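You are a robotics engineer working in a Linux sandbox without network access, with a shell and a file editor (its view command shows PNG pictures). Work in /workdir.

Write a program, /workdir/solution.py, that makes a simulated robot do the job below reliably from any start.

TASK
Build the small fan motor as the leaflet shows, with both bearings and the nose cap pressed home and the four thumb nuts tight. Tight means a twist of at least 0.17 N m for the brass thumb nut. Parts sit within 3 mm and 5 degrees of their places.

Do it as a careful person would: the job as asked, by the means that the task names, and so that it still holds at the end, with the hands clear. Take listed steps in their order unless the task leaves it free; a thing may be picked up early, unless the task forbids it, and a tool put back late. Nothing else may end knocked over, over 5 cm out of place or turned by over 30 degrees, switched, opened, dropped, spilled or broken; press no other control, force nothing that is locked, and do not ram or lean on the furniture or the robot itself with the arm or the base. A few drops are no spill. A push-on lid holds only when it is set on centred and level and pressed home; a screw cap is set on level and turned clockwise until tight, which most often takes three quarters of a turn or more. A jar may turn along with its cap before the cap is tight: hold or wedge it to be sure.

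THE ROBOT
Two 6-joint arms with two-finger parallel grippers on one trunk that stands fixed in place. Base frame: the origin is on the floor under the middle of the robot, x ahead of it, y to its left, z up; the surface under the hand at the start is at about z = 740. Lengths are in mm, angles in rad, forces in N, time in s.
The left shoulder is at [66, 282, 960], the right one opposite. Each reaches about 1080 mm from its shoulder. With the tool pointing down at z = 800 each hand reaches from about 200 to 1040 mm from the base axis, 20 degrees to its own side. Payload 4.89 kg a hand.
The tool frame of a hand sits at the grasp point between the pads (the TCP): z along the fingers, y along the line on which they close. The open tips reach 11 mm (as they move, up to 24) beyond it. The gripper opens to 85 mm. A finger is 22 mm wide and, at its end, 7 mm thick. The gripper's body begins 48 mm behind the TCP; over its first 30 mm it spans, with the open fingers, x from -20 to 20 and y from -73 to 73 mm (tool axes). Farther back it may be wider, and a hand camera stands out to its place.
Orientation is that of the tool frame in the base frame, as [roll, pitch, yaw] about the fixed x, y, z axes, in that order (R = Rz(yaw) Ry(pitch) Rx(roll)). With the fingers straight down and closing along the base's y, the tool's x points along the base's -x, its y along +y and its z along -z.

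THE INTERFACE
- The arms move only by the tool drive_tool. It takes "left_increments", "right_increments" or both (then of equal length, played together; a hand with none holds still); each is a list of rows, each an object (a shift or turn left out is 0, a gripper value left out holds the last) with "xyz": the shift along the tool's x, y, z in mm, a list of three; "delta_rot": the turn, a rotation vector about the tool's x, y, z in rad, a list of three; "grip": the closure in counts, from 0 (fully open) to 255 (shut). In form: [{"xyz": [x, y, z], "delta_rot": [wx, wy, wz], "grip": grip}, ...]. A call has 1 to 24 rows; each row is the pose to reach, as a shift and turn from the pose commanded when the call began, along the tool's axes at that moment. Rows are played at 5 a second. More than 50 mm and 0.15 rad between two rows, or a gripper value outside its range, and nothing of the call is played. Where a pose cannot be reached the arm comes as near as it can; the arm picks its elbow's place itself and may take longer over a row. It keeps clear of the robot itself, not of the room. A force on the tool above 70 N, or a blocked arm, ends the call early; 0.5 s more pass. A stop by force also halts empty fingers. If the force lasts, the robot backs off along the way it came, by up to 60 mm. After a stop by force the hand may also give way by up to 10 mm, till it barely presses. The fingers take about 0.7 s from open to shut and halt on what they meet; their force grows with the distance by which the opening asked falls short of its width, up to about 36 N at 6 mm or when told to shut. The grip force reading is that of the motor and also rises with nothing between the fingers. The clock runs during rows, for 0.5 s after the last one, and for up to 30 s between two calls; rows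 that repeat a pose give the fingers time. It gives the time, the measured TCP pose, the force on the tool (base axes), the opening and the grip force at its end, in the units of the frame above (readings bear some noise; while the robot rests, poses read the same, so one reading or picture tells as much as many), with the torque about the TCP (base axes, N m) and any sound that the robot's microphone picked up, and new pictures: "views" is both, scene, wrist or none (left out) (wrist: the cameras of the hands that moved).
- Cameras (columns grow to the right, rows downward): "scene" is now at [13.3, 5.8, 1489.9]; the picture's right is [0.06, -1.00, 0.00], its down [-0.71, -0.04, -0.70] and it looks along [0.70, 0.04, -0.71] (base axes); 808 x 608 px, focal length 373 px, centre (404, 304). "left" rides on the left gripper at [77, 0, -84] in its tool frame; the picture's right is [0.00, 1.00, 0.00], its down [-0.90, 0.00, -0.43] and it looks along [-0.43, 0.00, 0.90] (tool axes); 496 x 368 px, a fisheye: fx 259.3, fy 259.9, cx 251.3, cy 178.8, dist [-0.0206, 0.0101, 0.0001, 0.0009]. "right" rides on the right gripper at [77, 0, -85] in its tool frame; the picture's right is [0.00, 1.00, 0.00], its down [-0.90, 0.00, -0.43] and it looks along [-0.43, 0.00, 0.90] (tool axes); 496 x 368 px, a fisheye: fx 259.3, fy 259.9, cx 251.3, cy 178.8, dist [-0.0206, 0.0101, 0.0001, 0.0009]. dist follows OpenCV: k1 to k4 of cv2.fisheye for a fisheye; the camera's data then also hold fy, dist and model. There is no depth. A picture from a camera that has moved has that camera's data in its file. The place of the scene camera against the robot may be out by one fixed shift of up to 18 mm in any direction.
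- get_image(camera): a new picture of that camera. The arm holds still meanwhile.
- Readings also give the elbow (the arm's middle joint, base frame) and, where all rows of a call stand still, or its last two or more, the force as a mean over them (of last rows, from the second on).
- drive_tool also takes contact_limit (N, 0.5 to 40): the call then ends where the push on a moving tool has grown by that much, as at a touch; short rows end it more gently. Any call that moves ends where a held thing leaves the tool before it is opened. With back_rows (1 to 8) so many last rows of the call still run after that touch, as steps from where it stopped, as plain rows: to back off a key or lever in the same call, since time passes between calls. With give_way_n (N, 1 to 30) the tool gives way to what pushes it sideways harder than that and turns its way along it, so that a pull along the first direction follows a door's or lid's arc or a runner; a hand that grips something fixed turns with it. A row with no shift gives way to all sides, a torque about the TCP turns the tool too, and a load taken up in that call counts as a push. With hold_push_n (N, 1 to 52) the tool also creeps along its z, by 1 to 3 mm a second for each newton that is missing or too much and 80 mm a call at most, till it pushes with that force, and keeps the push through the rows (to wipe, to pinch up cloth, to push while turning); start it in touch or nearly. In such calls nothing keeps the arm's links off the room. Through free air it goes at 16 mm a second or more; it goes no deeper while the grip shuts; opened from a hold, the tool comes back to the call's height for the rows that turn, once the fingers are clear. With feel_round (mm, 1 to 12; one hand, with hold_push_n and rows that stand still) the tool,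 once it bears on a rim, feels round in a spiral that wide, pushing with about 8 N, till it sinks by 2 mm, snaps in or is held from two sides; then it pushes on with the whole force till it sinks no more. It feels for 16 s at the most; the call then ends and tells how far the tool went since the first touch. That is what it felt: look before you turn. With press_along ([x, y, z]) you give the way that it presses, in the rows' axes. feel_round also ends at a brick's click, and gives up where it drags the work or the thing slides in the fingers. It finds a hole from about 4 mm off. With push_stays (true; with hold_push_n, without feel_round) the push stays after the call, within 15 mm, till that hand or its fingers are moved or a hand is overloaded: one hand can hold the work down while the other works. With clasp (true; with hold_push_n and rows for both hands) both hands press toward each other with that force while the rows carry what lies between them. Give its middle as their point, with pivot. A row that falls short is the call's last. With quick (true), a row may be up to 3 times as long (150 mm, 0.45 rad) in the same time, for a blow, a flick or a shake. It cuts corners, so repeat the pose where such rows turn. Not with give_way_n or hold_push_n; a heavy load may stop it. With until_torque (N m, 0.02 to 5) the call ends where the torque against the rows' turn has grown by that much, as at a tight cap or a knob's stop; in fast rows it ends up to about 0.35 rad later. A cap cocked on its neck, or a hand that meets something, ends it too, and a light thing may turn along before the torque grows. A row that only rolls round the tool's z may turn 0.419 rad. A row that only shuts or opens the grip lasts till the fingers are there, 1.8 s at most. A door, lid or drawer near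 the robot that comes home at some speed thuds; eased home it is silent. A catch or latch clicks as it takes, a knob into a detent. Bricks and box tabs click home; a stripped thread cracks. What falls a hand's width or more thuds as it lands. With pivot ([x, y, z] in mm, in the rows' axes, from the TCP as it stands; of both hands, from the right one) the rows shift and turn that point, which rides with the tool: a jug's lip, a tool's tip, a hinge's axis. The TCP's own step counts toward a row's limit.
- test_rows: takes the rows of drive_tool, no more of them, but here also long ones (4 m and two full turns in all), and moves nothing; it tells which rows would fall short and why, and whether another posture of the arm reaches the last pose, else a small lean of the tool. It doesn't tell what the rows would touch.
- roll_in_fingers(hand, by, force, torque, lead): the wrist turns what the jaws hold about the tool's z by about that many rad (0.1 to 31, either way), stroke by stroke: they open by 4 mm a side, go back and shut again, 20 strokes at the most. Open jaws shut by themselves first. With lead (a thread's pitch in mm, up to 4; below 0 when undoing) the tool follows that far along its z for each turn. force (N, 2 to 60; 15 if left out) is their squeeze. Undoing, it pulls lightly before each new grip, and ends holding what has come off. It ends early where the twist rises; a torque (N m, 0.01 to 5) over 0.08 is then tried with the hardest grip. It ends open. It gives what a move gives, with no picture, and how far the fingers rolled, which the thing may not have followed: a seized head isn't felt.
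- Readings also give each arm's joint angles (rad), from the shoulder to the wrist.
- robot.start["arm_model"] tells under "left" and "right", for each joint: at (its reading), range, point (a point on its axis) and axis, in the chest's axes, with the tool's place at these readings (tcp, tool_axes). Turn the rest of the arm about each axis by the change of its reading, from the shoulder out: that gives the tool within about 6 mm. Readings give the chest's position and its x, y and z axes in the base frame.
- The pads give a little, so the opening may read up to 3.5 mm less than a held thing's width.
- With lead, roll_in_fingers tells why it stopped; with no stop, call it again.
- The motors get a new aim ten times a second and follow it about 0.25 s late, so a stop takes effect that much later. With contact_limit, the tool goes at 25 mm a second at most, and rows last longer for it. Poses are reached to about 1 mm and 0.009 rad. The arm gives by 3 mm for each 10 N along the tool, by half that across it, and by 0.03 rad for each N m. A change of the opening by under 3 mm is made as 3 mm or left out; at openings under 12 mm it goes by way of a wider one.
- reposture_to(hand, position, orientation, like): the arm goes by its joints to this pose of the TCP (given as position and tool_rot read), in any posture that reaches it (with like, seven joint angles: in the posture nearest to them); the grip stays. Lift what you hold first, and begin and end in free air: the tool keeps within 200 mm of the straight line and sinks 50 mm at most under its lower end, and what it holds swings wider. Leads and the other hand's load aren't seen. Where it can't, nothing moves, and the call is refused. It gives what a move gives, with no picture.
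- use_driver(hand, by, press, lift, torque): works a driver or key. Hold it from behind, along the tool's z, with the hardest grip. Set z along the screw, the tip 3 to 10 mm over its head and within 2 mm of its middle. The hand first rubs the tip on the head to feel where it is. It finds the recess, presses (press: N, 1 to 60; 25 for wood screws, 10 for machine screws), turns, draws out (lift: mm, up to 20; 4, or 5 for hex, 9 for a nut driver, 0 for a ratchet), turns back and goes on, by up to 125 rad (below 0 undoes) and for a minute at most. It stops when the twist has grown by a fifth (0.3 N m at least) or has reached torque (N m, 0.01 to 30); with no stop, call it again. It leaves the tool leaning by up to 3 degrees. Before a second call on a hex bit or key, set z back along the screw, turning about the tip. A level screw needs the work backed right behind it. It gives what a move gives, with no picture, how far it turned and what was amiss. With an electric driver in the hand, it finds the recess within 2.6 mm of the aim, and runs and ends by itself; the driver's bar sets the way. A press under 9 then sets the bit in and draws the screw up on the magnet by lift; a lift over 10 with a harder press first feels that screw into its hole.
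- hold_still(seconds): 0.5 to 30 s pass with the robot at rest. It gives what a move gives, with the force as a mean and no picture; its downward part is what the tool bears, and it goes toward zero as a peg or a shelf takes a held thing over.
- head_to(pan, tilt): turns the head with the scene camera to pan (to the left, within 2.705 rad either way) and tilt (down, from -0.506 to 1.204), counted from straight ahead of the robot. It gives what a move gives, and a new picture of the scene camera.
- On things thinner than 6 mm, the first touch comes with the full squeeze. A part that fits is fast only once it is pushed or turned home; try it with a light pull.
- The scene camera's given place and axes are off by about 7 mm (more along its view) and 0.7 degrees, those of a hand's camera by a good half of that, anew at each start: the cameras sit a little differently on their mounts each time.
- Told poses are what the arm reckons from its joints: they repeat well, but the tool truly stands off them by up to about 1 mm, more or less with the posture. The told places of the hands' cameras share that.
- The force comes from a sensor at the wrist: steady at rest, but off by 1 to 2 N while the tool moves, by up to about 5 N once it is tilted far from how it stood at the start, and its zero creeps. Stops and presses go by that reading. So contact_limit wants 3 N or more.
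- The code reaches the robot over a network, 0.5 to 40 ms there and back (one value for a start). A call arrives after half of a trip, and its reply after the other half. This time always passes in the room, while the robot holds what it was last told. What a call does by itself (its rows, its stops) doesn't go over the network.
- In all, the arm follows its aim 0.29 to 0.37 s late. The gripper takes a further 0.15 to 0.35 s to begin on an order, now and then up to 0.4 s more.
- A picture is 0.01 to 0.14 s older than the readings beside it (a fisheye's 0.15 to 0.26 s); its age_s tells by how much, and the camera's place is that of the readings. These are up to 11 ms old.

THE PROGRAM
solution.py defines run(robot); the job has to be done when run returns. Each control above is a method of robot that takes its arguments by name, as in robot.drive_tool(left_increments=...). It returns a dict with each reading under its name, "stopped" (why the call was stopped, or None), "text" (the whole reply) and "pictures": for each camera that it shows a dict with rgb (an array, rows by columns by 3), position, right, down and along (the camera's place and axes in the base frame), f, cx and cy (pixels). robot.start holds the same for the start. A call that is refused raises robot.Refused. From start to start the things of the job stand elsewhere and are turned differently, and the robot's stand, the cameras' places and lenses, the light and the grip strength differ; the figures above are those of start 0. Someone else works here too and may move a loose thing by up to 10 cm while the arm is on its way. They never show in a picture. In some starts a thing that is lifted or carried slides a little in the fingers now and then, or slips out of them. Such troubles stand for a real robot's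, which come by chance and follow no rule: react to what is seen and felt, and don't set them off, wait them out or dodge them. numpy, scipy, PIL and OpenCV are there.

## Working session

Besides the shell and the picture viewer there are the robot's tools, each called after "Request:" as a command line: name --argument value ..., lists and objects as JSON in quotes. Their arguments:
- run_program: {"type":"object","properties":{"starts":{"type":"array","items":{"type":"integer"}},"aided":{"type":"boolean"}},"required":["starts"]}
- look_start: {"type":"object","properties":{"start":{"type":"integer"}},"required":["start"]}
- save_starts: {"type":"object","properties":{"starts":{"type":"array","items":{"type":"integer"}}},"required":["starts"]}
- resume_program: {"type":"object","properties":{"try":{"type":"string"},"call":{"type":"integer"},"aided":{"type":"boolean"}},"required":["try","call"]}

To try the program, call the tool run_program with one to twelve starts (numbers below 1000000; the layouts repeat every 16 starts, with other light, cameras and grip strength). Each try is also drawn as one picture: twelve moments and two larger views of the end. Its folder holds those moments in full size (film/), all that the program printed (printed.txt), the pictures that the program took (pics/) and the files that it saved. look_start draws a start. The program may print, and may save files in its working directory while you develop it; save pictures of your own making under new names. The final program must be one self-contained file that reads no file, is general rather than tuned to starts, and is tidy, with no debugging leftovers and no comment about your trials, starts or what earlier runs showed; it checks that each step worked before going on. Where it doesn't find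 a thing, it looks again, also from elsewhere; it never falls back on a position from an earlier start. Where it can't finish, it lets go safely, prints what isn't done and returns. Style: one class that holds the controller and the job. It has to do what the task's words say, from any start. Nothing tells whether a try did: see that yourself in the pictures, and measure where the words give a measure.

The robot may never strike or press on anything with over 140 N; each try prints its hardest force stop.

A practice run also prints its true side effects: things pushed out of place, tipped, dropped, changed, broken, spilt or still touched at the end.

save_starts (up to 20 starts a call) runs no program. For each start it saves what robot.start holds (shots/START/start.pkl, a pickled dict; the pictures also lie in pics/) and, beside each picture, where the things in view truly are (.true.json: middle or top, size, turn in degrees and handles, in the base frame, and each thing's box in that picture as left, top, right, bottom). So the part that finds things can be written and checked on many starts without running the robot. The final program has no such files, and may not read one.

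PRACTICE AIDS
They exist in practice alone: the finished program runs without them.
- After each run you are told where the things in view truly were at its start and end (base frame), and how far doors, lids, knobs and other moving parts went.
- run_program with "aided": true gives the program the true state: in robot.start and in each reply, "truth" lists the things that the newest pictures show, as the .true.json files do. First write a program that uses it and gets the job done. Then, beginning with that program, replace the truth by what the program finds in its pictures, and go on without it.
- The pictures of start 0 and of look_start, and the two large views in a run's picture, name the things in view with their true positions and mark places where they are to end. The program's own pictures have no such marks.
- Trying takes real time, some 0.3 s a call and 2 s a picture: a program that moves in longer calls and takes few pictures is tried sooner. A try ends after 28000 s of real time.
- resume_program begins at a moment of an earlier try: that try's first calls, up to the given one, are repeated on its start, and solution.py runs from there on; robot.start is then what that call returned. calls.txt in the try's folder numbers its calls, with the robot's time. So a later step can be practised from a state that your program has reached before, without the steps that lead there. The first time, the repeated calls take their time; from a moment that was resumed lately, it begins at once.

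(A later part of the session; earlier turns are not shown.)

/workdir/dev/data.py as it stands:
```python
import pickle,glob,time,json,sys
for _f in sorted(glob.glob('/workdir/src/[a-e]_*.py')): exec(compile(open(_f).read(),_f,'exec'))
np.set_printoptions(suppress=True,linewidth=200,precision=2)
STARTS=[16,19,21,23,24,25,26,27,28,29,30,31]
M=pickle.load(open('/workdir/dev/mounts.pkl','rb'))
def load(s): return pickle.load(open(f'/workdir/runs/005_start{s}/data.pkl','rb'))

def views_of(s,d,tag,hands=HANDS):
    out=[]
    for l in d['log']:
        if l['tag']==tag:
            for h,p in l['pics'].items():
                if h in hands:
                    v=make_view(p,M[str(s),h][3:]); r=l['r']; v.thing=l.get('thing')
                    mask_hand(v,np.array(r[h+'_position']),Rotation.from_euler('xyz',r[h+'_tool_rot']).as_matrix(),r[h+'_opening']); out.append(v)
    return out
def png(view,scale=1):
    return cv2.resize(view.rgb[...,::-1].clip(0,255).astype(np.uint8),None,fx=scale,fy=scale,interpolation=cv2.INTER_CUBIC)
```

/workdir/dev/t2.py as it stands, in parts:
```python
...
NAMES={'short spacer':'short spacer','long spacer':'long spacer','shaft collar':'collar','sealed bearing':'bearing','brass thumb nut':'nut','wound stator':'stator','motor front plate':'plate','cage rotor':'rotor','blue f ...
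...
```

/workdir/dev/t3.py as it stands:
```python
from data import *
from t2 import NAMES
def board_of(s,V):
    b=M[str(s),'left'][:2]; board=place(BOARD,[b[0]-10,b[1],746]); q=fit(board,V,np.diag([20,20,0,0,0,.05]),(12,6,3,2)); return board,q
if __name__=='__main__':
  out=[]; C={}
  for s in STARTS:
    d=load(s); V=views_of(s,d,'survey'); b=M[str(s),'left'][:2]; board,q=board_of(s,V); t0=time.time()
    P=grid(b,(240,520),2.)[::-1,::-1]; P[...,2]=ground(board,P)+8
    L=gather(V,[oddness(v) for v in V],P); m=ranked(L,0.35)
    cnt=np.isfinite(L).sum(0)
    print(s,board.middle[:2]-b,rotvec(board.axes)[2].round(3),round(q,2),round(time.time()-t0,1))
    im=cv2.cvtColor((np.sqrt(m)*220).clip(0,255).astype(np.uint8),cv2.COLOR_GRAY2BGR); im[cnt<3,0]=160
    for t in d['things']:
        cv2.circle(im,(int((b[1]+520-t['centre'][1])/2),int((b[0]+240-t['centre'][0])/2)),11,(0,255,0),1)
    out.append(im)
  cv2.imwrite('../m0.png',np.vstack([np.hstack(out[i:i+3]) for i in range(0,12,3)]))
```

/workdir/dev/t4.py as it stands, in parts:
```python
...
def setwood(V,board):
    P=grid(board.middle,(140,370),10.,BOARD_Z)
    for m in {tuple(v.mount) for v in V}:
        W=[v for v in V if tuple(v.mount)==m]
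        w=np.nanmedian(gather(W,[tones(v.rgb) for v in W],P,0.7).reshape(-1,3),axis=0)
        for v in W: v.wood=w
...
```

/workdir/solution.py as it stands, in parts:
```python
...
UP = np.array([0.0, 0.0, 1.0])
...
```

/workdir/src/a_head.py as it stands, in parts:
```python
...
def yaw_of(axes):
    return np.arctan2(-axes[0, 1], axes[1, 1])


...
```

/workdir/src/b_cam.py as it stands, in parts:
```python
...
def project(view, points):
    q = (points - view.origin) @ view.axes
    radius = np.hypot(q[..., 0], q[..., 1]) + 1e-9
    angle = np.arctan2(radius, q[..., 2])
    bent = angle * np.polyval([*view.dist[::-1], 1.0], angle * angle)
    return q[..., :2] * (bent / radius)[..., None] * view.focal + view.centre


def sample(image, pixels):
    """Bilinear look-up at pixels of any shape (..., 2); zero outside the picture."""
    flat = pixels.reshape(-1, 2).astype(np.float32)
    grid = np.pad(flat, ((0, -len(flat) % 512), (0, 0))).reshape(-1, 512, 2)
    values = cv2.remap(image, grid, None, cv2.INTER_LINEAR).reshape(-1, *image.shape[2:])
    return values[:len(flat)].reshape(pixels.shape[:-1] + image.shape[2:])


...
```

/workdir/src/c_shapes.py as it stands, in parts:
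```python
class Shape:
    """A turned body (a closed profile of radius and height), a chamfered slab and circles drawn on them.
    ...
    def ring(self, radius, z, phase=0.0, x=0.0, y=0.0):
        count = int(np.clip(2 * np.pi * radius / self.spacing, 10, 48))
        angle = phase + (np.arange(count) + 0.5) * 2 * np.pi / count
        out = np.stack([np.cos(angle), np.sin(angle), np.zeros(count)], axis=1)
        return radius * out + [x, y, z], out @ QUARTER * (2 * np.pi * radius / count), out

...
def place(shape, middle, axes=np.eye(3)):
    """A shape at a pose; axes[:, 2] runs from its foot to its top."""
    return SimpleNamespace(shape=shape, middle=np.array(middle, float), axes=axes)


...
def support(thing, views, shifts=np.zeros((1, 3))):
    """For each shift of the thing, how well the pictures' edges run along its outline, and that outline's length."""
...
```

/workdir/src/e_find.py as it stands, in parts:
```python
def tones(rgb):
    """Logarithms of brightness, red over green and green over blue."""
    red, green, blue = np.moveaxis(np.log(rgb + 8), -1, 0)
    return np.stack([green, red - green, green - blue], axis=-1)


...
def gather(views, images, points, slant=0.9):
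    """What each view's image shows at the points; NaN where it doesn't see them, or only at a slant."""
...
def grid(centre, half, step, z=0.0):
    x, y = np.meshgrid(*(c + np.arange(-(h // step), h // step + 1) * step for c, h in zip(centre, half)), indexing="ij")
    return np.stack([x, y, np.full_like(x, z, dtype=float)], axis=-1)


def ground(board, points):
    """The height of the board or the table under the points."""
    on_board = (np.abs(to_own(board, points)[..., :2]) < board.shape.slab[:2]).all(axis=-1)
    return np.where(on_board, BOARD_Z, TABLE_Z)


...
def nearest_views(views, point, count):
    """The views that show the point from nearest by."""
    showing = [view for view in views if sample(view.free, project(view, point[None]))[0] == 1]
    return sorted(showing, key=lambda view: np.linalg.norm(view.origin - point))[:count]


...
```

View /workdir/start0/pics/000_scene.png

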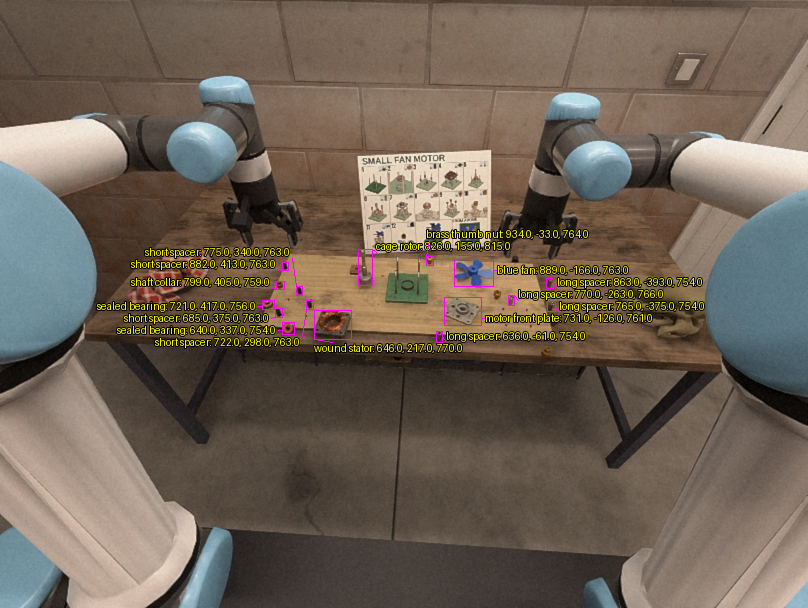

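```bash
cd /workdir/dev; cat > lay.py <<'E'
from data import *
from t2 import NAMES
import json
out={}
for s in range(16):
    seen={}
    for c in ['scene','left','right']:
        d=json.load(open(f'../shots/{s}/pics/000_{c}.true.json'))
        for t in d['things']: seen[(t['name'],tuple(t['centre']))]=t
    for s2 in STARTS:
        if s2%16==s:
            for t in load(s2)['things']:
                if not any(k[0]==t['name'] and np.hypot(*(np.array(k[1])-t['centre'])[:2])<3 for k in seen): seen[(t['name'],tuple(t['centre']))]=t
    out[s]=list(seen.values())
    b=[t for t in seen.values() if 'base' in t['name']]
    print('L',s,len(seen),'base',b[0]['centre'][:2] if b else (M[str([x for x in STARTS if x%16==s][0]),'left'][:2].round() if any(x%16==s for x in STARTS) else None),end=': ')
    for t in seen.values():
        n=NAMES.get(t['name'],t['name'])
        if t.get('tilt',0)>3 or t['centre'][0]>880 or n in('fan','rotor','stator','plate'): print(f"{n[:7]}({t['centre'][0]:.0f},{t['centre'][1]:.0f})"+(f"t{t['tilt']}" if t.get('tilt') else ''),end=' ')
    print()
pickle.dump(out,open('layouts.pkl','wb'))
E
python3 lay.py; cat ../runs/011_start1/log.txt | cut -c1-260 | head -60
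```

```text
L 0 16 base [810.  30.]: short s(882,413) stator(646,217) rotor(826,155) plate(731,-126) fan(889,-166) bearing(640,337)t46 nut(934,-33) 
L 1 16 base None: stator(540,156) rotor(703,145) plate(522,-238) fan(720,-188) 
L 2 16 base None: stator(572,4) rotor(773,167) plate(567,-241) fan(770,-188) 
L 3 17 base [661.  30.]: stator(517,2) rotor(763,137) plate(505,-122) collar(780,437)t90 fan(720,-139) bearing(484,283)t30 
L 4 16 base None: long sp(942,-149) stator(783,56) rotor(663,30) plate(658,-333) fan(870,-288) bearing(953,118) 
L 5 18 base [ 710. -121.]: short s(646,285)t90 long sp(524,-295)t90 stator(603,36) rotor(813,-149) plate(631,-308) fan(770,-288) 
L 6 16 base None: stator(468,67) rotor(711,208) plate(501,-131) fan(654,-103) 
L 7 16 base [710. -70.]: long sp(530,-292)t90 stator(564,26) rotor(713,111) plate(620,-230) fan(770,-239) bearing(659,326)t42 nut(887,-222)t160 
L 8 17 base [660. -20.]: short s(793,381)t90 stator(514,-43) rotor(686,118) plate(556,-189) fan(720,-189) bearing(811,60)t44 
L 9 17 base [810. -20.]: stator(715,119) rotor(652,-30) plate(681,-234) fan(865,-171) bearing(962,105)t40 nut(954,-253) short s(962,332) 
L 10 16 base [ 710. -120.]: short s(576,289)t90 stator(546,-175) rotor(583,-69) plate(570,-288) fan(770,-289) bearing(541,178)t54 bearing(703,274)t51 
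L 11 16 base [610.  30.]: stator(459,66) rotor(643,166) plate(477,-145) fan(670,-139) nut(817,-135)t72 
L 12 17 base [810.  30.]: short s(919,360) long sp(672,-378)t90 stator(689,201) rotor(847,216) plate(736,-156) fan(870,-139) bearing(921,241) 
L 13 16 base [659. -21.]: stator(506,49) rotor(689,103) plate(819,-397)t12 fan(720,-189) 
L 14 17 base [810.  30.]: short s(963,384) long sp(954,-244) stator(804,211) rotor(700,-10) plate(712,-149) fan(889,-137) 
L 15 17 base [ 760. -120.]: stator(626,-171) rotor(717,17) plate(670,-280) fan(820,-288) bearing(899,11) 
1 roll right p [629.3  11.5 874.6] off aim [0. 0. 0. 0. 0. 0.] F [-0.2 -0.2 -0.7] M [ 3. -6.  0.] w 31.5 0.0 None
['time_s: 798.9', 'fingers rolled: 12.793', 'strokes: 6']
brass thumb nut [629.0, -51.0, 850.0] [838.0, 862.0] 0 -138.0
brass thumb nut [691.0, -51.0, 850.0] [838.0, 862.0] 0 -73.0
brass thumb nut [629.0, 11.0, 848.0] [836.0, 860.0] 0 -131.0
3 roll right p [629.2  11.5 875.2] off aim [0. 0. 0. 0. 0. 0.] F [-0.1  0.7 -1.1] M [-9. -1. -2.] w 31.5 0.0 the twist at the wrist rose to the torque asked for
['time_s: 823.6', 'fingers rolled: 2.374', 'strokes: 3', 'stopped: the twist at the wrist rose to the torque asked for']
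brass thumb nut [629.0, -51.0, 850.0] [838.0, 862.0] 0 -138.0
brass thumb nut [691.0, -51.0, 850.0] [838.0, 862.0] 0 -73.0
brass thumb nut [629.0, 11.0, 848.0] [836.0, 860.0] 0 41.0
5 roll right p [629.1  11.5 875.2] off aim [0. 0. 0. 0. 0. 0.] F [-0.5  0.2 -0.9] M [-3. -7. -2.] w 31.5 0.1 the twist at the wrist rose to the torque asked for
['time_s: 835.9', 'fingers rolled: 0.017', 'strokes: 2', 'stopped: the twist at the wrist rose to the torque asked for']
brass thumb nut [629.0, -51.0, 850.0] [838.0, 862.0] 0 -138.0
brass thumb nut [691.0, -51.0, 850.0] [838.0, 862.0] 0 -73.0
brass thumb nut [629.0, 11.0, 848.0] [836.0, 860.0] 0 38.0
8 grip right p [629.2  11.8 875.1] off aim [ 0.1  0.3 -0.1  3.9 -3.2 -2.4] F [-1.8  1.4 -0.9] M [ -6. -14.  -1.] w 20.5 32.5 None
9 twist right p [629.2  11.7 875.1] off aim [ 0.1  0.2 -0.1  4.4 -2.4  2.6] F [-0.8  0.8 -1.4] M [-12. -10.   6.] w 20.5 32.3 None
10 twist right p [629.2  11.8 875.1] off aim [ 0.1  0.3 -0.1  4.4 -2.4  8.6] F [-0.3  0.7 -1.3] M [-7. -6.  9.] w 20.5 32.5 None
11 twist right p [629.2  11.8 875.1] off aim [ 0.1  0.3 -0.1  4.4 -2.5  5.6] F [-0.3  0.9 -1.1] M [-10.  -9.  10.] w 20.5 33.4 None
12 twist right p [629.4  11.8 875.1] off aim [ 0.3  0.3 -0.1  2.2  2.9  5.6] F [ 0.2  0.4 -0.9] M [-7. -5. 11.] w 20.5 32.9 None
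13 twist right p [629.4  11.8 875.1] off aim [ 0.3  0.3 -0.1  2.2  2.8  7.6] F [-0.3  0.2 -0.7] M [ 7. -2. 15.] w 20.5 32.7 None
14 twist right p [629.4  11.8 875.1] off aim [ 0.3  0.3 -0.1  2.3  2.8  2.6] F [-0.5 -0.7 -1.3] M [ -5. -13.  15.] w 20.5 32.6 None
15 open right p [629.3  12.  875.6] off aim [ 0.2  0.5  0.4 -0.4 -0.5  4.6] F [-1.   1.2  0.4] M [ -7. -10.  -1.] w 32.4 0.1 None
brass thumb nut [629.0, -51.0, 850.0] [838.0, 862.0] 0 -138.0
brass thumb nut [691.0, -51.0, 850.0] [838.0, 862.0] 0 -73.0
brass thumb nut [629.0, 11.0, 848.0] [836.0, 860.0] 0 38.0
20 at right p [ 686.3 -450.7  766.5] off aim [ 0.1  0.3 -0.6 -1.4 -0.   6.8] F [ 0.   0.1 -0.9] M [-3. -2. -1.] w 40.5 0.2 None
21 shut right p [ 686.3 -450.7  766.5] off aim [ 0.1  0.3 -0.6 -1.4 -0.   6.8] F [ 0.2  0.1 -0.7] M [-4.  3.  0.] w 20.5 32.7 None
reach True [-0.1  1.1  0.   1.   1.   1.6 -0. ]
23 over right p [ 620.  -329.6  843.6] off aim [ 0.   0.4 -0.6  0.2  0.2 -1.9] F [-0.2 -0.3 -1.2] M [13. -2. -2.] w 20.5 32.7 None
brass thumb nut [605.0, -330.0, 832.0] [818.0, 847.0] 90 -90.0
26 down right p [ 620.3 -329.8  773.6] off aim [0. 0. 0. 0. 0. 0.] F [-0.7 -0.7  1.5] M [ 16. -24.  -8.] w 20.5 32.7 stopped in row 7 (right hand): the force on the tool changed by as much as was asked; the commanded pose now lies on the row's line, as far alo
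[ 600.3 -329.8  761.9]
brass thumb nut [605.0, -330.0, 762.0] [747.0, 777.0] 90 -90.0
brass thumb nut [605.0, -330.0, 762.0] [747.0, 777.0] 90 -90.0
```

```bash
cd /workdir/dev; cat > t7.py <<'E'
from data import *
from t3 import board_of
out=[]
for s in (16,23,29):
    d=load(s); V=views_of(s,d,'survey'); b=M[str(s),'left'][:2]; board,q=board_of(s,V)
    P=grid(b+np.array([30,0]),(270,520),1.)[::-1,::-1]; P[...,2]=ground(board,P)+3
    L=gather(V,[v.rgb for v in V],P,1.1)
    im=np.nan_to_num(np.nanmedian(L,axis=0))[...,::-1]
    out.append((im*1.2).clip(0,255).astype(np.uint8))
    if s==16:
        for l in d['log'][:30:3]:
            r=l['r']; R=Rotation.from_euler('xyz',r['left_tool_rot']).as_matrix(); print(l['tag'],round(yaw_of(R),2),r['left_joint angles'],r['left_position'])
cv2.imwrite('../m0.png',np.vstack(out))
E
python3 t7.py 2>/dev/null; cat model1.py | cut -c1-1500
```

```text
start -0.0 [0.145, -0.014, 0.0, 1.754, 1.742, 1.571, 0.145] [516.5, 218.3, 1076.4]
cal -1.1 [0.337, 1.012, 0.0, 0.602, 1.614, 1.569, -0.761] [819.9, 12.2, 925.4]
cal 1.1 [0.278, 0.922, 0.0, 0.777, 1.698, 1.573, 1.377] [819.3, 64.8, 924.9]
cal 0.01 [-0.239, 0.415, 0.0, 1.573, 1.99, 1.567, -0.23] [704.5, 438.5, 949.0]
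cal 0.01 [-0.239, 0.415, 0.0, 1.573, 1.99, 1.567, -0.23] [704.5, 438.5, 949.0]
survey 0.0 [-0.017, 0.564, 0.0, 1.426, 1.838, 1.573, -0.016] [710.2, 298.0, 905.4]
survey 0.0 [-0.016, 0.829, 0.0, 0.967, 1.646, 1.573, -0.014] [819.8, 298.4, 904.9]
survey 0.0 [-0.014, 1.1, 0.0, 0.459, 1.564, 1.571, -0.012] [933.8, 297.9, 915.5]
close -0.0 [0.171, 0.59, 0.0, 1.417, 2.004, 1.573, 0.168] [718.3, 170.9, 905.1]
close -0.0 [0.042, 0.698, 0.0, 1.234, 1.932, 1.567, 0.04] [793.7, 253.8, 905.5]
MODEL={'left': {'at': [-0.01501, -0.00855, 0.0, 1.92039, 1.91148, 1.57027, -0.01431], 'range': [[-2.96706, 2.96706], [-1.65806, 1.95477], [0.0, 0.0], [0.03491, 2.86234], [-1.15192, 4.76475], [-2.96706, 2.96706], [-3.05433, 3.05433]], 'point': [[60.0, 420.0, 0.0], [62.1, 282.0, 0.0], [62.1, 282.0, 0.0], [56.4, 412.9, 425.0], [425.8, 418.5, 293.9], [427.7, 291.5, 293.9], [527.7, 292.9, 193.9]], 'axis': [[0.0, 0.0, -1.0], [-0.015, 0.9999, 0.0], [0.0, 0.0, 0.0], [-0.015, 0.9999, 0.0], [0.015, -0.9999, 0.0], [0.9999, 0.015, -0.0004], [0.0003, 0.0005, 1.0]], 'slides': [False, False, False, False, False, False, False], 'tcp': [527.6, 292.9, 51.8], 'tool_axes': [[-1.0, -0.0006, 0.0003], [-0.0006, 1.0, -0.0005], [-0.0003, -0.0005, -1.0]]}, 'right': {'at': [0.12898, 0.37437, 0.0, 1.44426, 1.81706, 1.57115, 0.12846], 'range': [[-2.96706, 2.96706], [-1.65806, 1.95477], [0.0, 0.0], [0.03491, 2.86234], [-1.15192, 4.76475], [-2.96706, 2.96706], [-3.05433, 3.05433]], 'point': [[60.0, -420.0, 0.0], [42.2, -283.1, 0.0], [42.2, -283.1, 0.0], [213.2, -393.1, 395.6], [590.1, -344.2, 299.5], [573.7, -218.2, 299.5], [672.8, -205.4, 199.3]], 'axis': [[0.0, 0.0, 1.0], [-0.1287, 0.9917, 0.0], [0.0, 0.0, 0.0], [-0.1287, 0.9917, 0.0], [0.1287, -0.9917, 0.0], [-0.9917, -0.1287, 0.0014], [-0.0013, -0.0005, -1.0]], 'slides':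 [False, False, False, False, False, False, False], 'tcp': [672.6, -205.5, 57.3], 'tool_axes': [[-1.0, -0.0006, 0.0013], [-0.0006, 1.0, -0.0005], [-0.0013, -0.0005, -1.0]]}}
```

View /workdir/m0.png

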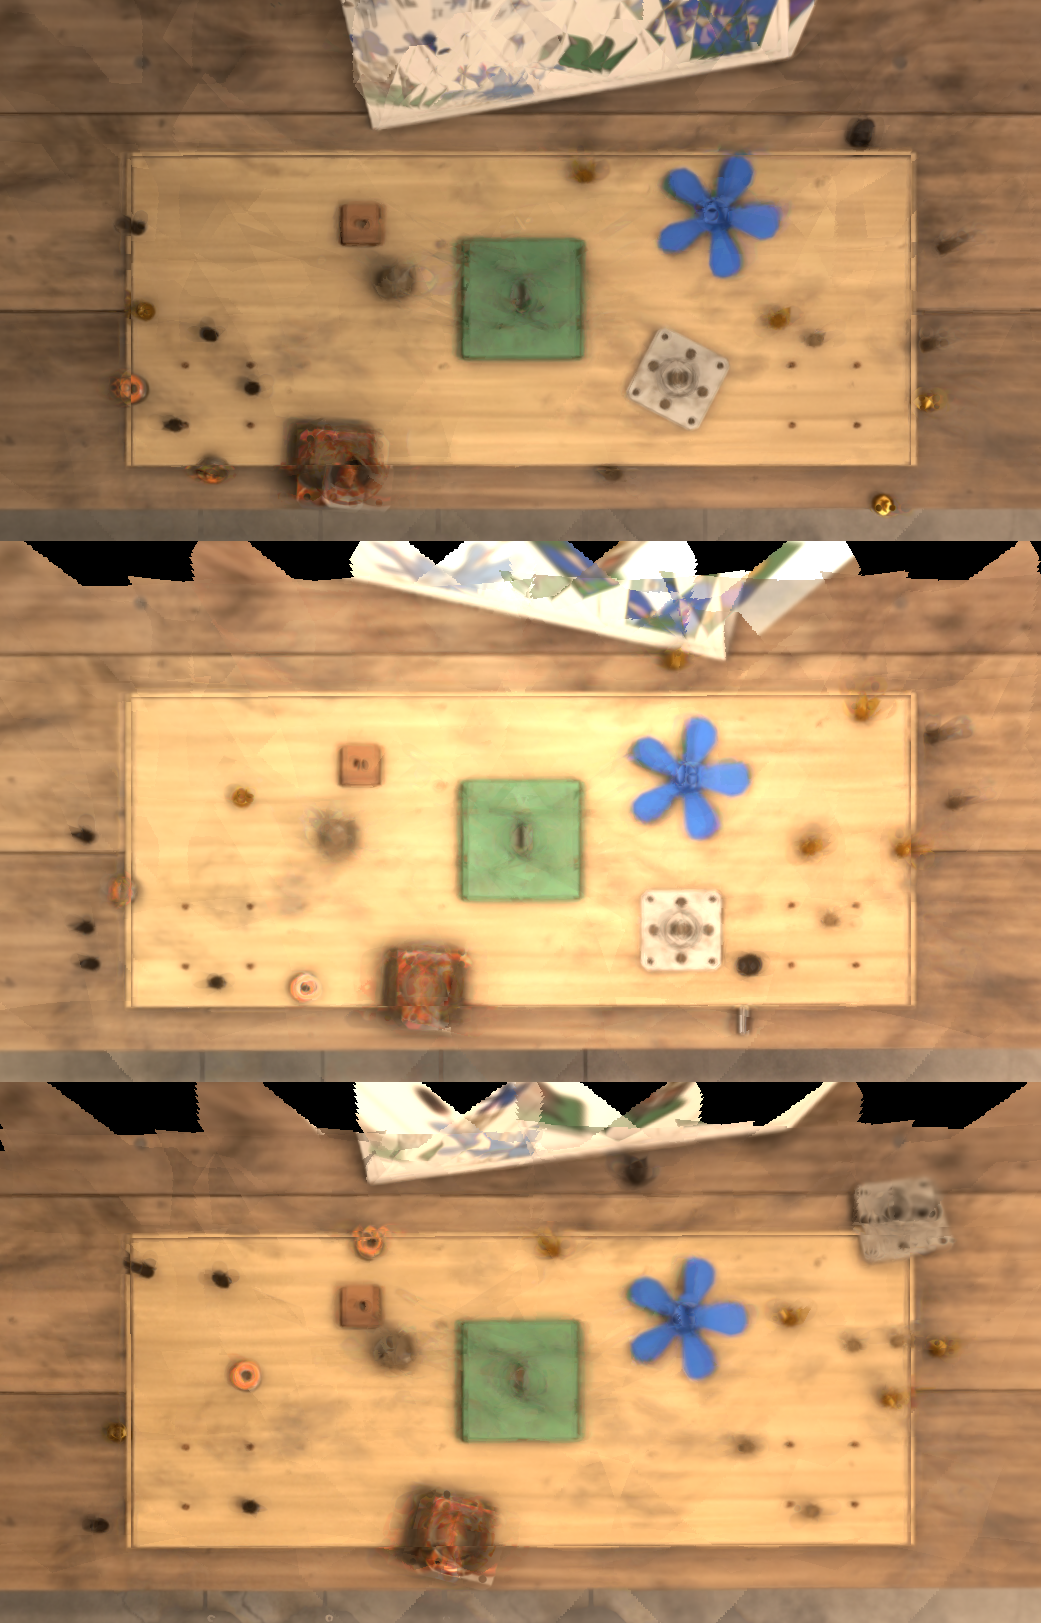

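```bash
cd /workdir/dev; cat > t8.py <<'E'
from data import *
out=[]
for s,tg in ((23,[890,-222,750]),(29,[865,-135,750])):
    d=load(s); V=views_of(s,d,'survey')+views_of(s,d,'close')
    W=nearest_views(V,np.array(tg,float),3)
    out.append(np.hstack([png(v) for v in W]))
cv2.imwrite('../m0.png',np.vstack(out))
E
python3 t8.py 2>/dev/null; ls ../runs/011_start1 ../runs/011_start1/film
```

```text
../runs/011_start1:
calls.txt
film
film.png
log.txt
pics
printed.txt
solution.py

../runs/011_start1/film:
00_412s.png
01_434s.png
02_500s.png
03_528s.png
04_607s.png
05_640s.png
06_716s.png
07_799s.png
08_842s.png
09_867s.png
10_870s.png
11_876s.png
```

View /workdir/m0.png

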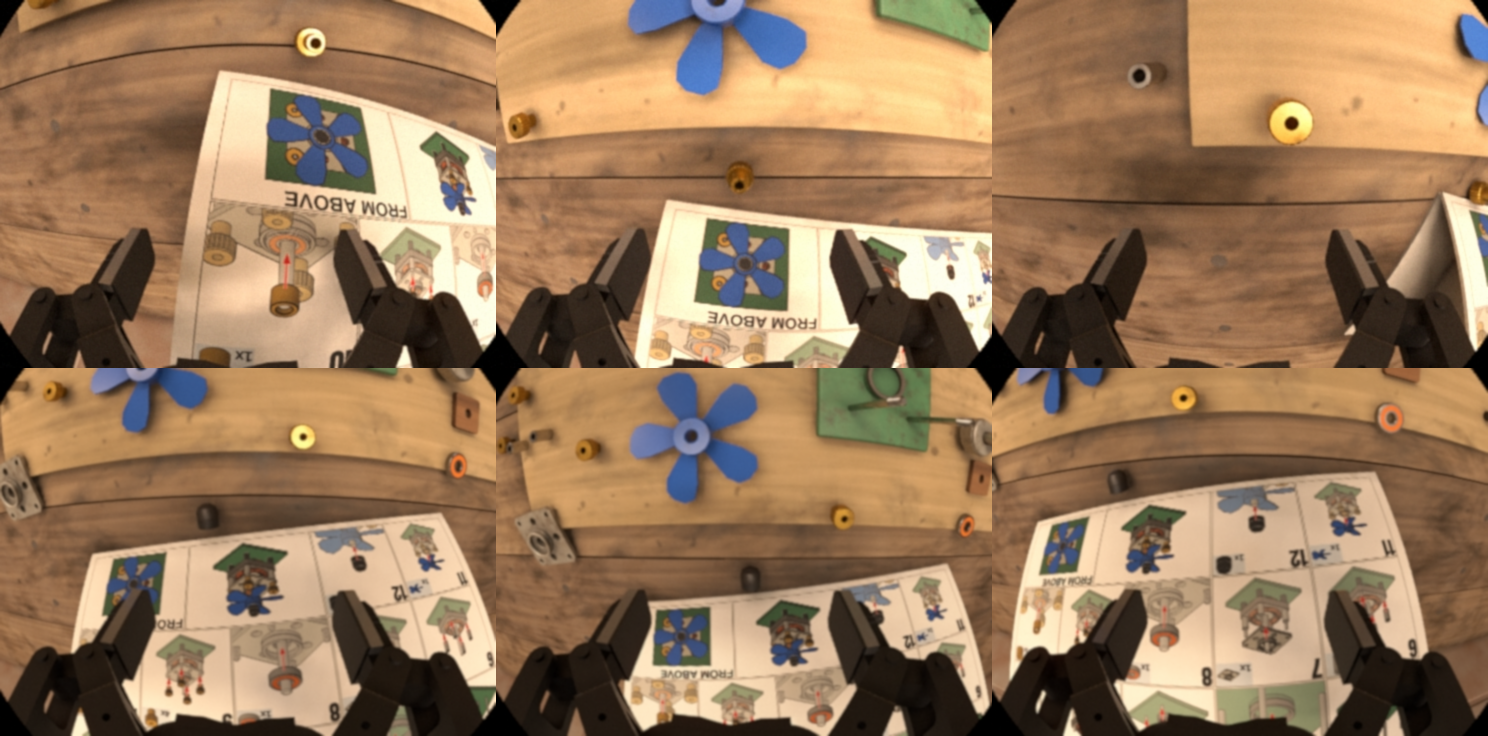

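```bash
cd /workdir/dev; cat > t9.py <<'E'
from data import *
from t2 import NAMES,draw
from t3 import board_of
from t4 import setwood
# fixtures: block and pegs; large part colours
for s in (16,23,29,25,27):
    d=load(s); V=views_of(s,d,'survey'); b=M[str(s),'left'][:2]; board,q=board_of(s,V); setwood(V,board)
    res=[]
    for h in (6,8,10,12,14,16,20,24,30):
        sh=Shape([(0,0),(0,h)],(20,20,0,0,h),[(0,0,5.5,h,1)],2,.5); t=place(sh,[b[0]+72,b[1]+160,752+h/2]); W=nearest_views(V,t.middle,6)
        fit(t,W,np.diag([3,3,0,0,0,0]),(5,3,2)); a,L=support(t,W); res.append((round(a[0]/L,2),h,(t.middle-board.middle)[:2].round(1).tolist()))
    print(s,'block',max(res))
    for dx,dy in ((-70,270),(-130,335),(-70,-335),(-130,-270)):
        res=[]
        for h in (2,4,6,8,10,12,14,16,20,24,30):
            sh=Shape([(0,0),(2.5,0),(2.5,h),(0,h)]); t=place(sh,[b[0]+dx,b[1]+dy,752+h/2]); W=nearest_views(V,t.middle,6)
            fit(t,W,np.diag([2,2,0,0,0,0]),(3,2,2)); a,L=support(t,W); res.append((round(a[0]/(L+10),2),h,(t.middle-board.middle)[:2].round(1).tolist()))
        print('   peg',max(res),end='')
    print()
    for t in d['things']:
        n=NAMES[t['name']]
        if n in('fan','stator','plate','rotor'):
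            r,z={'fan':(12,22),'stator':(29,36),'plate':(23,6),'rotor':(14,36)}[n]
            P=BASE.ring(r,z,0,*t['centre'][:2])[0]+UP*t['foot_top_z'][0]; W=nearest_views(V,P[0],4)
            c=np.vstack([tones(sample(v.rgb,project(v,P)))-v.wood for v in W]); print('  ',n,np.percentile(c,[15,50,85],axis=0).T.round(2).tolist())
    for n,P in (('table',grid(b+np.array([0,440]),(150,30),10.,740)),('table',grid(b+np.array([0,-440]),(150,30),10.,740)),('paper',grid(b+np.array([300,-30]),(20,100),4.,740))):
        c=gather(V,[tones(v.rgb)-v.wood for v in V],P).reshape(-1,3); print('  ',n,np.nanpercentile(c,[15,50,85],axis=0).T.round(2).tolist())
    print('  wood',V[0].wood,V[1].wood)
E
python3 t9.py 2>/dev/null
```

```text
16 block (np.float64(0.72), 8, [85.1, 160.5])
   peg (np.float64(0.08), 24, [-61.0, 270.4])   peg (np.float64(0.15), 2, [-120.6, 337.4])   peg (np.float64(0.06), 16, [-59.5, -332.4])   peg (np.float64(0.05), 30, [-119.7, -268.7])
   stator [[-2.73, -0.69, -0.1], [-0.25, 0.33, 0.51], [-0.39, 0.15, 0.41]]
   rotor [[-0.39, -0.08, 0.22], [-0.13, -0.11, -0.04], [-0.22, -0.2, -0.09]]
   plate [[-0.12, 0.07, 0.16], [-0.12, -0.11, -0.09], [-0.21, -0.2, -0.17]]
   fan [[-1.7, -0.47, -0.22], [-0.58, -0.49, -0.25], [-0.85, -0.79, -0.41]]
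   table [[-0.6, -0.41, -0.3], [0.0, 0.01, 0.02], [-0.1, -0.08, -0.06]]
   table [[-0.62, -0.45, -0.33], [0.0, 0.02, 0.04], [-0.11, -0.08, -0.05]]
   paper [[-0.42, 0.24, 0.45], [-0.14, -0.12, -0.11], [-0.25, -0.22, -0.21]]
  wood [4.99 0.25 0.37] [4.81 0.25 0.39]
23 block (np.float64(0.78), 8, [84.6, 160.5])
   peg (np.float64(0.07), 14, [-60.7, 270.1])   peg (np.float64(0.03), 24, [-121.2, 335.7])   peg (np.float64(0.04), 2, [-59.8, -335.1])   peg (np.float64(0.06), 30, [-119.4, -268.4])
   stator [[-1.31, -0.47, -0.27], [0.13, 0.34, 0.47], [-0.04, 0.18, 0.31]]
   rotor [[-0.47, -0.03, 0.21], [-0.13, -0.1, -0.06], [-0.21, -0.19, -0.14]]
   plate [[-0.06, 0.1, 0.17], [-0.11, -0.1, -0.08], [-0.2, -0.19, -0.17]]
   fan [[-0.32, -0.19, 0.03], [-0.56, -0.44, -0.26], [-0.79, -0.73, -0.55]]
   table [[-0.63, -0.45, -0.29], [0.02, 0.03, 0.05], [-0.08, -0.05, -0.03]]
   table [[-0.57, -0.43, -0.32], [0.01, 0.03, 0.04], [-0.1, -0.06, -0.03]]
   paper [[nan, nan, nan], [nan, nan, nan], [nan, nan, nan]]
  wood [5.2  0.26 0.38] [5.21 0.23 0.38]
29 block (np.float64(0.7), 8, [84.0, 160.2])
   peg (np.float64(0.11), 20, [-61.2, 269.2])   peg (np.float64(0.03), 20, [-121.2, 335.7])   peg (np.float64(0.0), 12, [-58.5, -333.4])   peg (np.float64(0.02), 30, [-119.3, -269.6])
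   stator [[-2.93, -0.68, -0.24], [-0.27, 0.3, 0.5], [-0.43, 0.13, 0.36]]
   rotor [[-0.39, 0.05, 0.25], [-0.13, -0.12, -0.06], [-0.23, -0.22, -0.12]]
   plate [[-0.57, -0.3, -0.19], [-0.09, -0.08, -0.07], [-0.19, -0.18, -0.16]]
   fan [[-0.39, -0.29, -0.0], [-0.59, -0.47, -0.32], [-0.83, -0.78, -0.62]]
   table [[-0.62, -0.43, -0.3], [0.02, 0.03, 0.05], [-0.1, -0.07, -0.05]]
   table [[-0.49, -0.35, -0.24], [0.01, 0.03, 0.04], [-0.11, -0.08, -0.05]]
   paper [[nan, nan, nan], [nan, nan, nan], [nan, nan, nan]]
  wood [5.07 0.27 0.41] [5.01 0.27 0.43]
25 block (np.float64(0.76), 8, [85.0, 159.6])
   peg (np.float64(0.12), 16, [-60.5, 269.6])   peg (np.float64(0.03), 16, [-120.7, 335.2])   peg (np.float64(0.0), 14, [-60.3, -334.3])   peg (np.float64(0.02), 16, [-120.8, -271.3])
   stator [[-0.77, -0.48, -0.16], [0.2, 0.4, 0.5], [0.03, 0.23, 0.34]]
   rotor [[-2.84, 0.06, 0.19], [-0.24, -0.11, -0.07], [-0.37, -0.21, -0.16]]
   plate [[-0.12, 0.06, 0.22], [-0.12, -0.1, -0.08], [-0.21, -0.19, -0.17]]
   fan [[-0.53, -0.33, 0.01], [-0.6, -0.41, -0.28], [-0.83, -0.7, -0.58]]
   table [[-0.6, -0.43, -0.29], [0.02, 0.03, 0.04], [-0.1, -0.07, -0.05]]
   table [[-0.63, -0.46, -0.35], [0.01, 0.03, 0.05], [-0.11, -0.07, -0.04]]
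   paper [[-0.6, 0.22, 0.42], [-0.21, -0.13, -0.06], [-0.23, -0.21, -0.13]]
  wood [4.95 0.24 0.37] [4.92 0.28 0.4 ]
27 block (np.float64(0.67), 8, [85.4, 160.2])
   peg (np.float64(0.06), 24, [-60.2, 269.0])   peg (np.float64(0.02), 24, [-120.4, 335.0])   peg (np.float64(0.01), 14, [-59.9, -336.2])   peg (np.float64(-0.0), 24, [-120.2, -269.6])
   stator [[-2.84, -0.74, -0.23], [-0.24, 0.35, 0.52], [-0.39, 0.17, 0.39]]
   rotor [[-0.4, 0.01, 0.22], [-0.12, -0.1, -0.04], [-0.23, -0.2, -0.13]]
   plate [[-2.78, 0.05, 0.19], [-0.26, -0.11, -0.08], [-0.42, -0.2, -0.17]]
   fan [[-0.5, -0.29, -0.14], [-0.59, -0.48, -0.33], [-0.85, -0.8, -0.65]]
   table [[-0.59, -0.43, -0.31], [0.02, 0.03, 0.04], [-0.09, -0.07, -0.05]]
   table [[-0.55, -0.4, -0.29], [0.0, 0.03, 0.04], [-0.11, -0.08, -0.06]]
   paper [[0.2, 0.2, 0.2], [-0.11, -0.11, -0.1], [-0.23, -0.23, -0.23]]
  wood [4.86 0.26 0.42] [4.92 0.24 0.39]
```

```bash
cd /workdir/dev; cat > t10.py <<'E'
from data import *
out=[]
for s in (16,23):
    d=load(s); V=views_of(s,d,'survey')+views_of(s,d,'close'); b=M[str(s),'left'][:2]
    row=[]
    for tg in ([b[0]-70,b[1]+270,752],[b[0]-70,b[1]-335,752]):
      W=nearest_views(V,np.array(tg,float),9)
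      for v in W[::3]:
        c=project(v,np.array(tg,float)); k=4; A=np.array([[k,0,110-k*c[0]],[0,k,110-k*c[1]]]); row.append(cv2.warpAffine(png(v),A,(220,220),flags=cv2.INTER_CUBIC))
    out.append(np.hstack(row))
cv2.imwrite('../m0.png',np.vstack(out))
E
python3 t10.py 2>/dev/null
```

```text
(no output)
```

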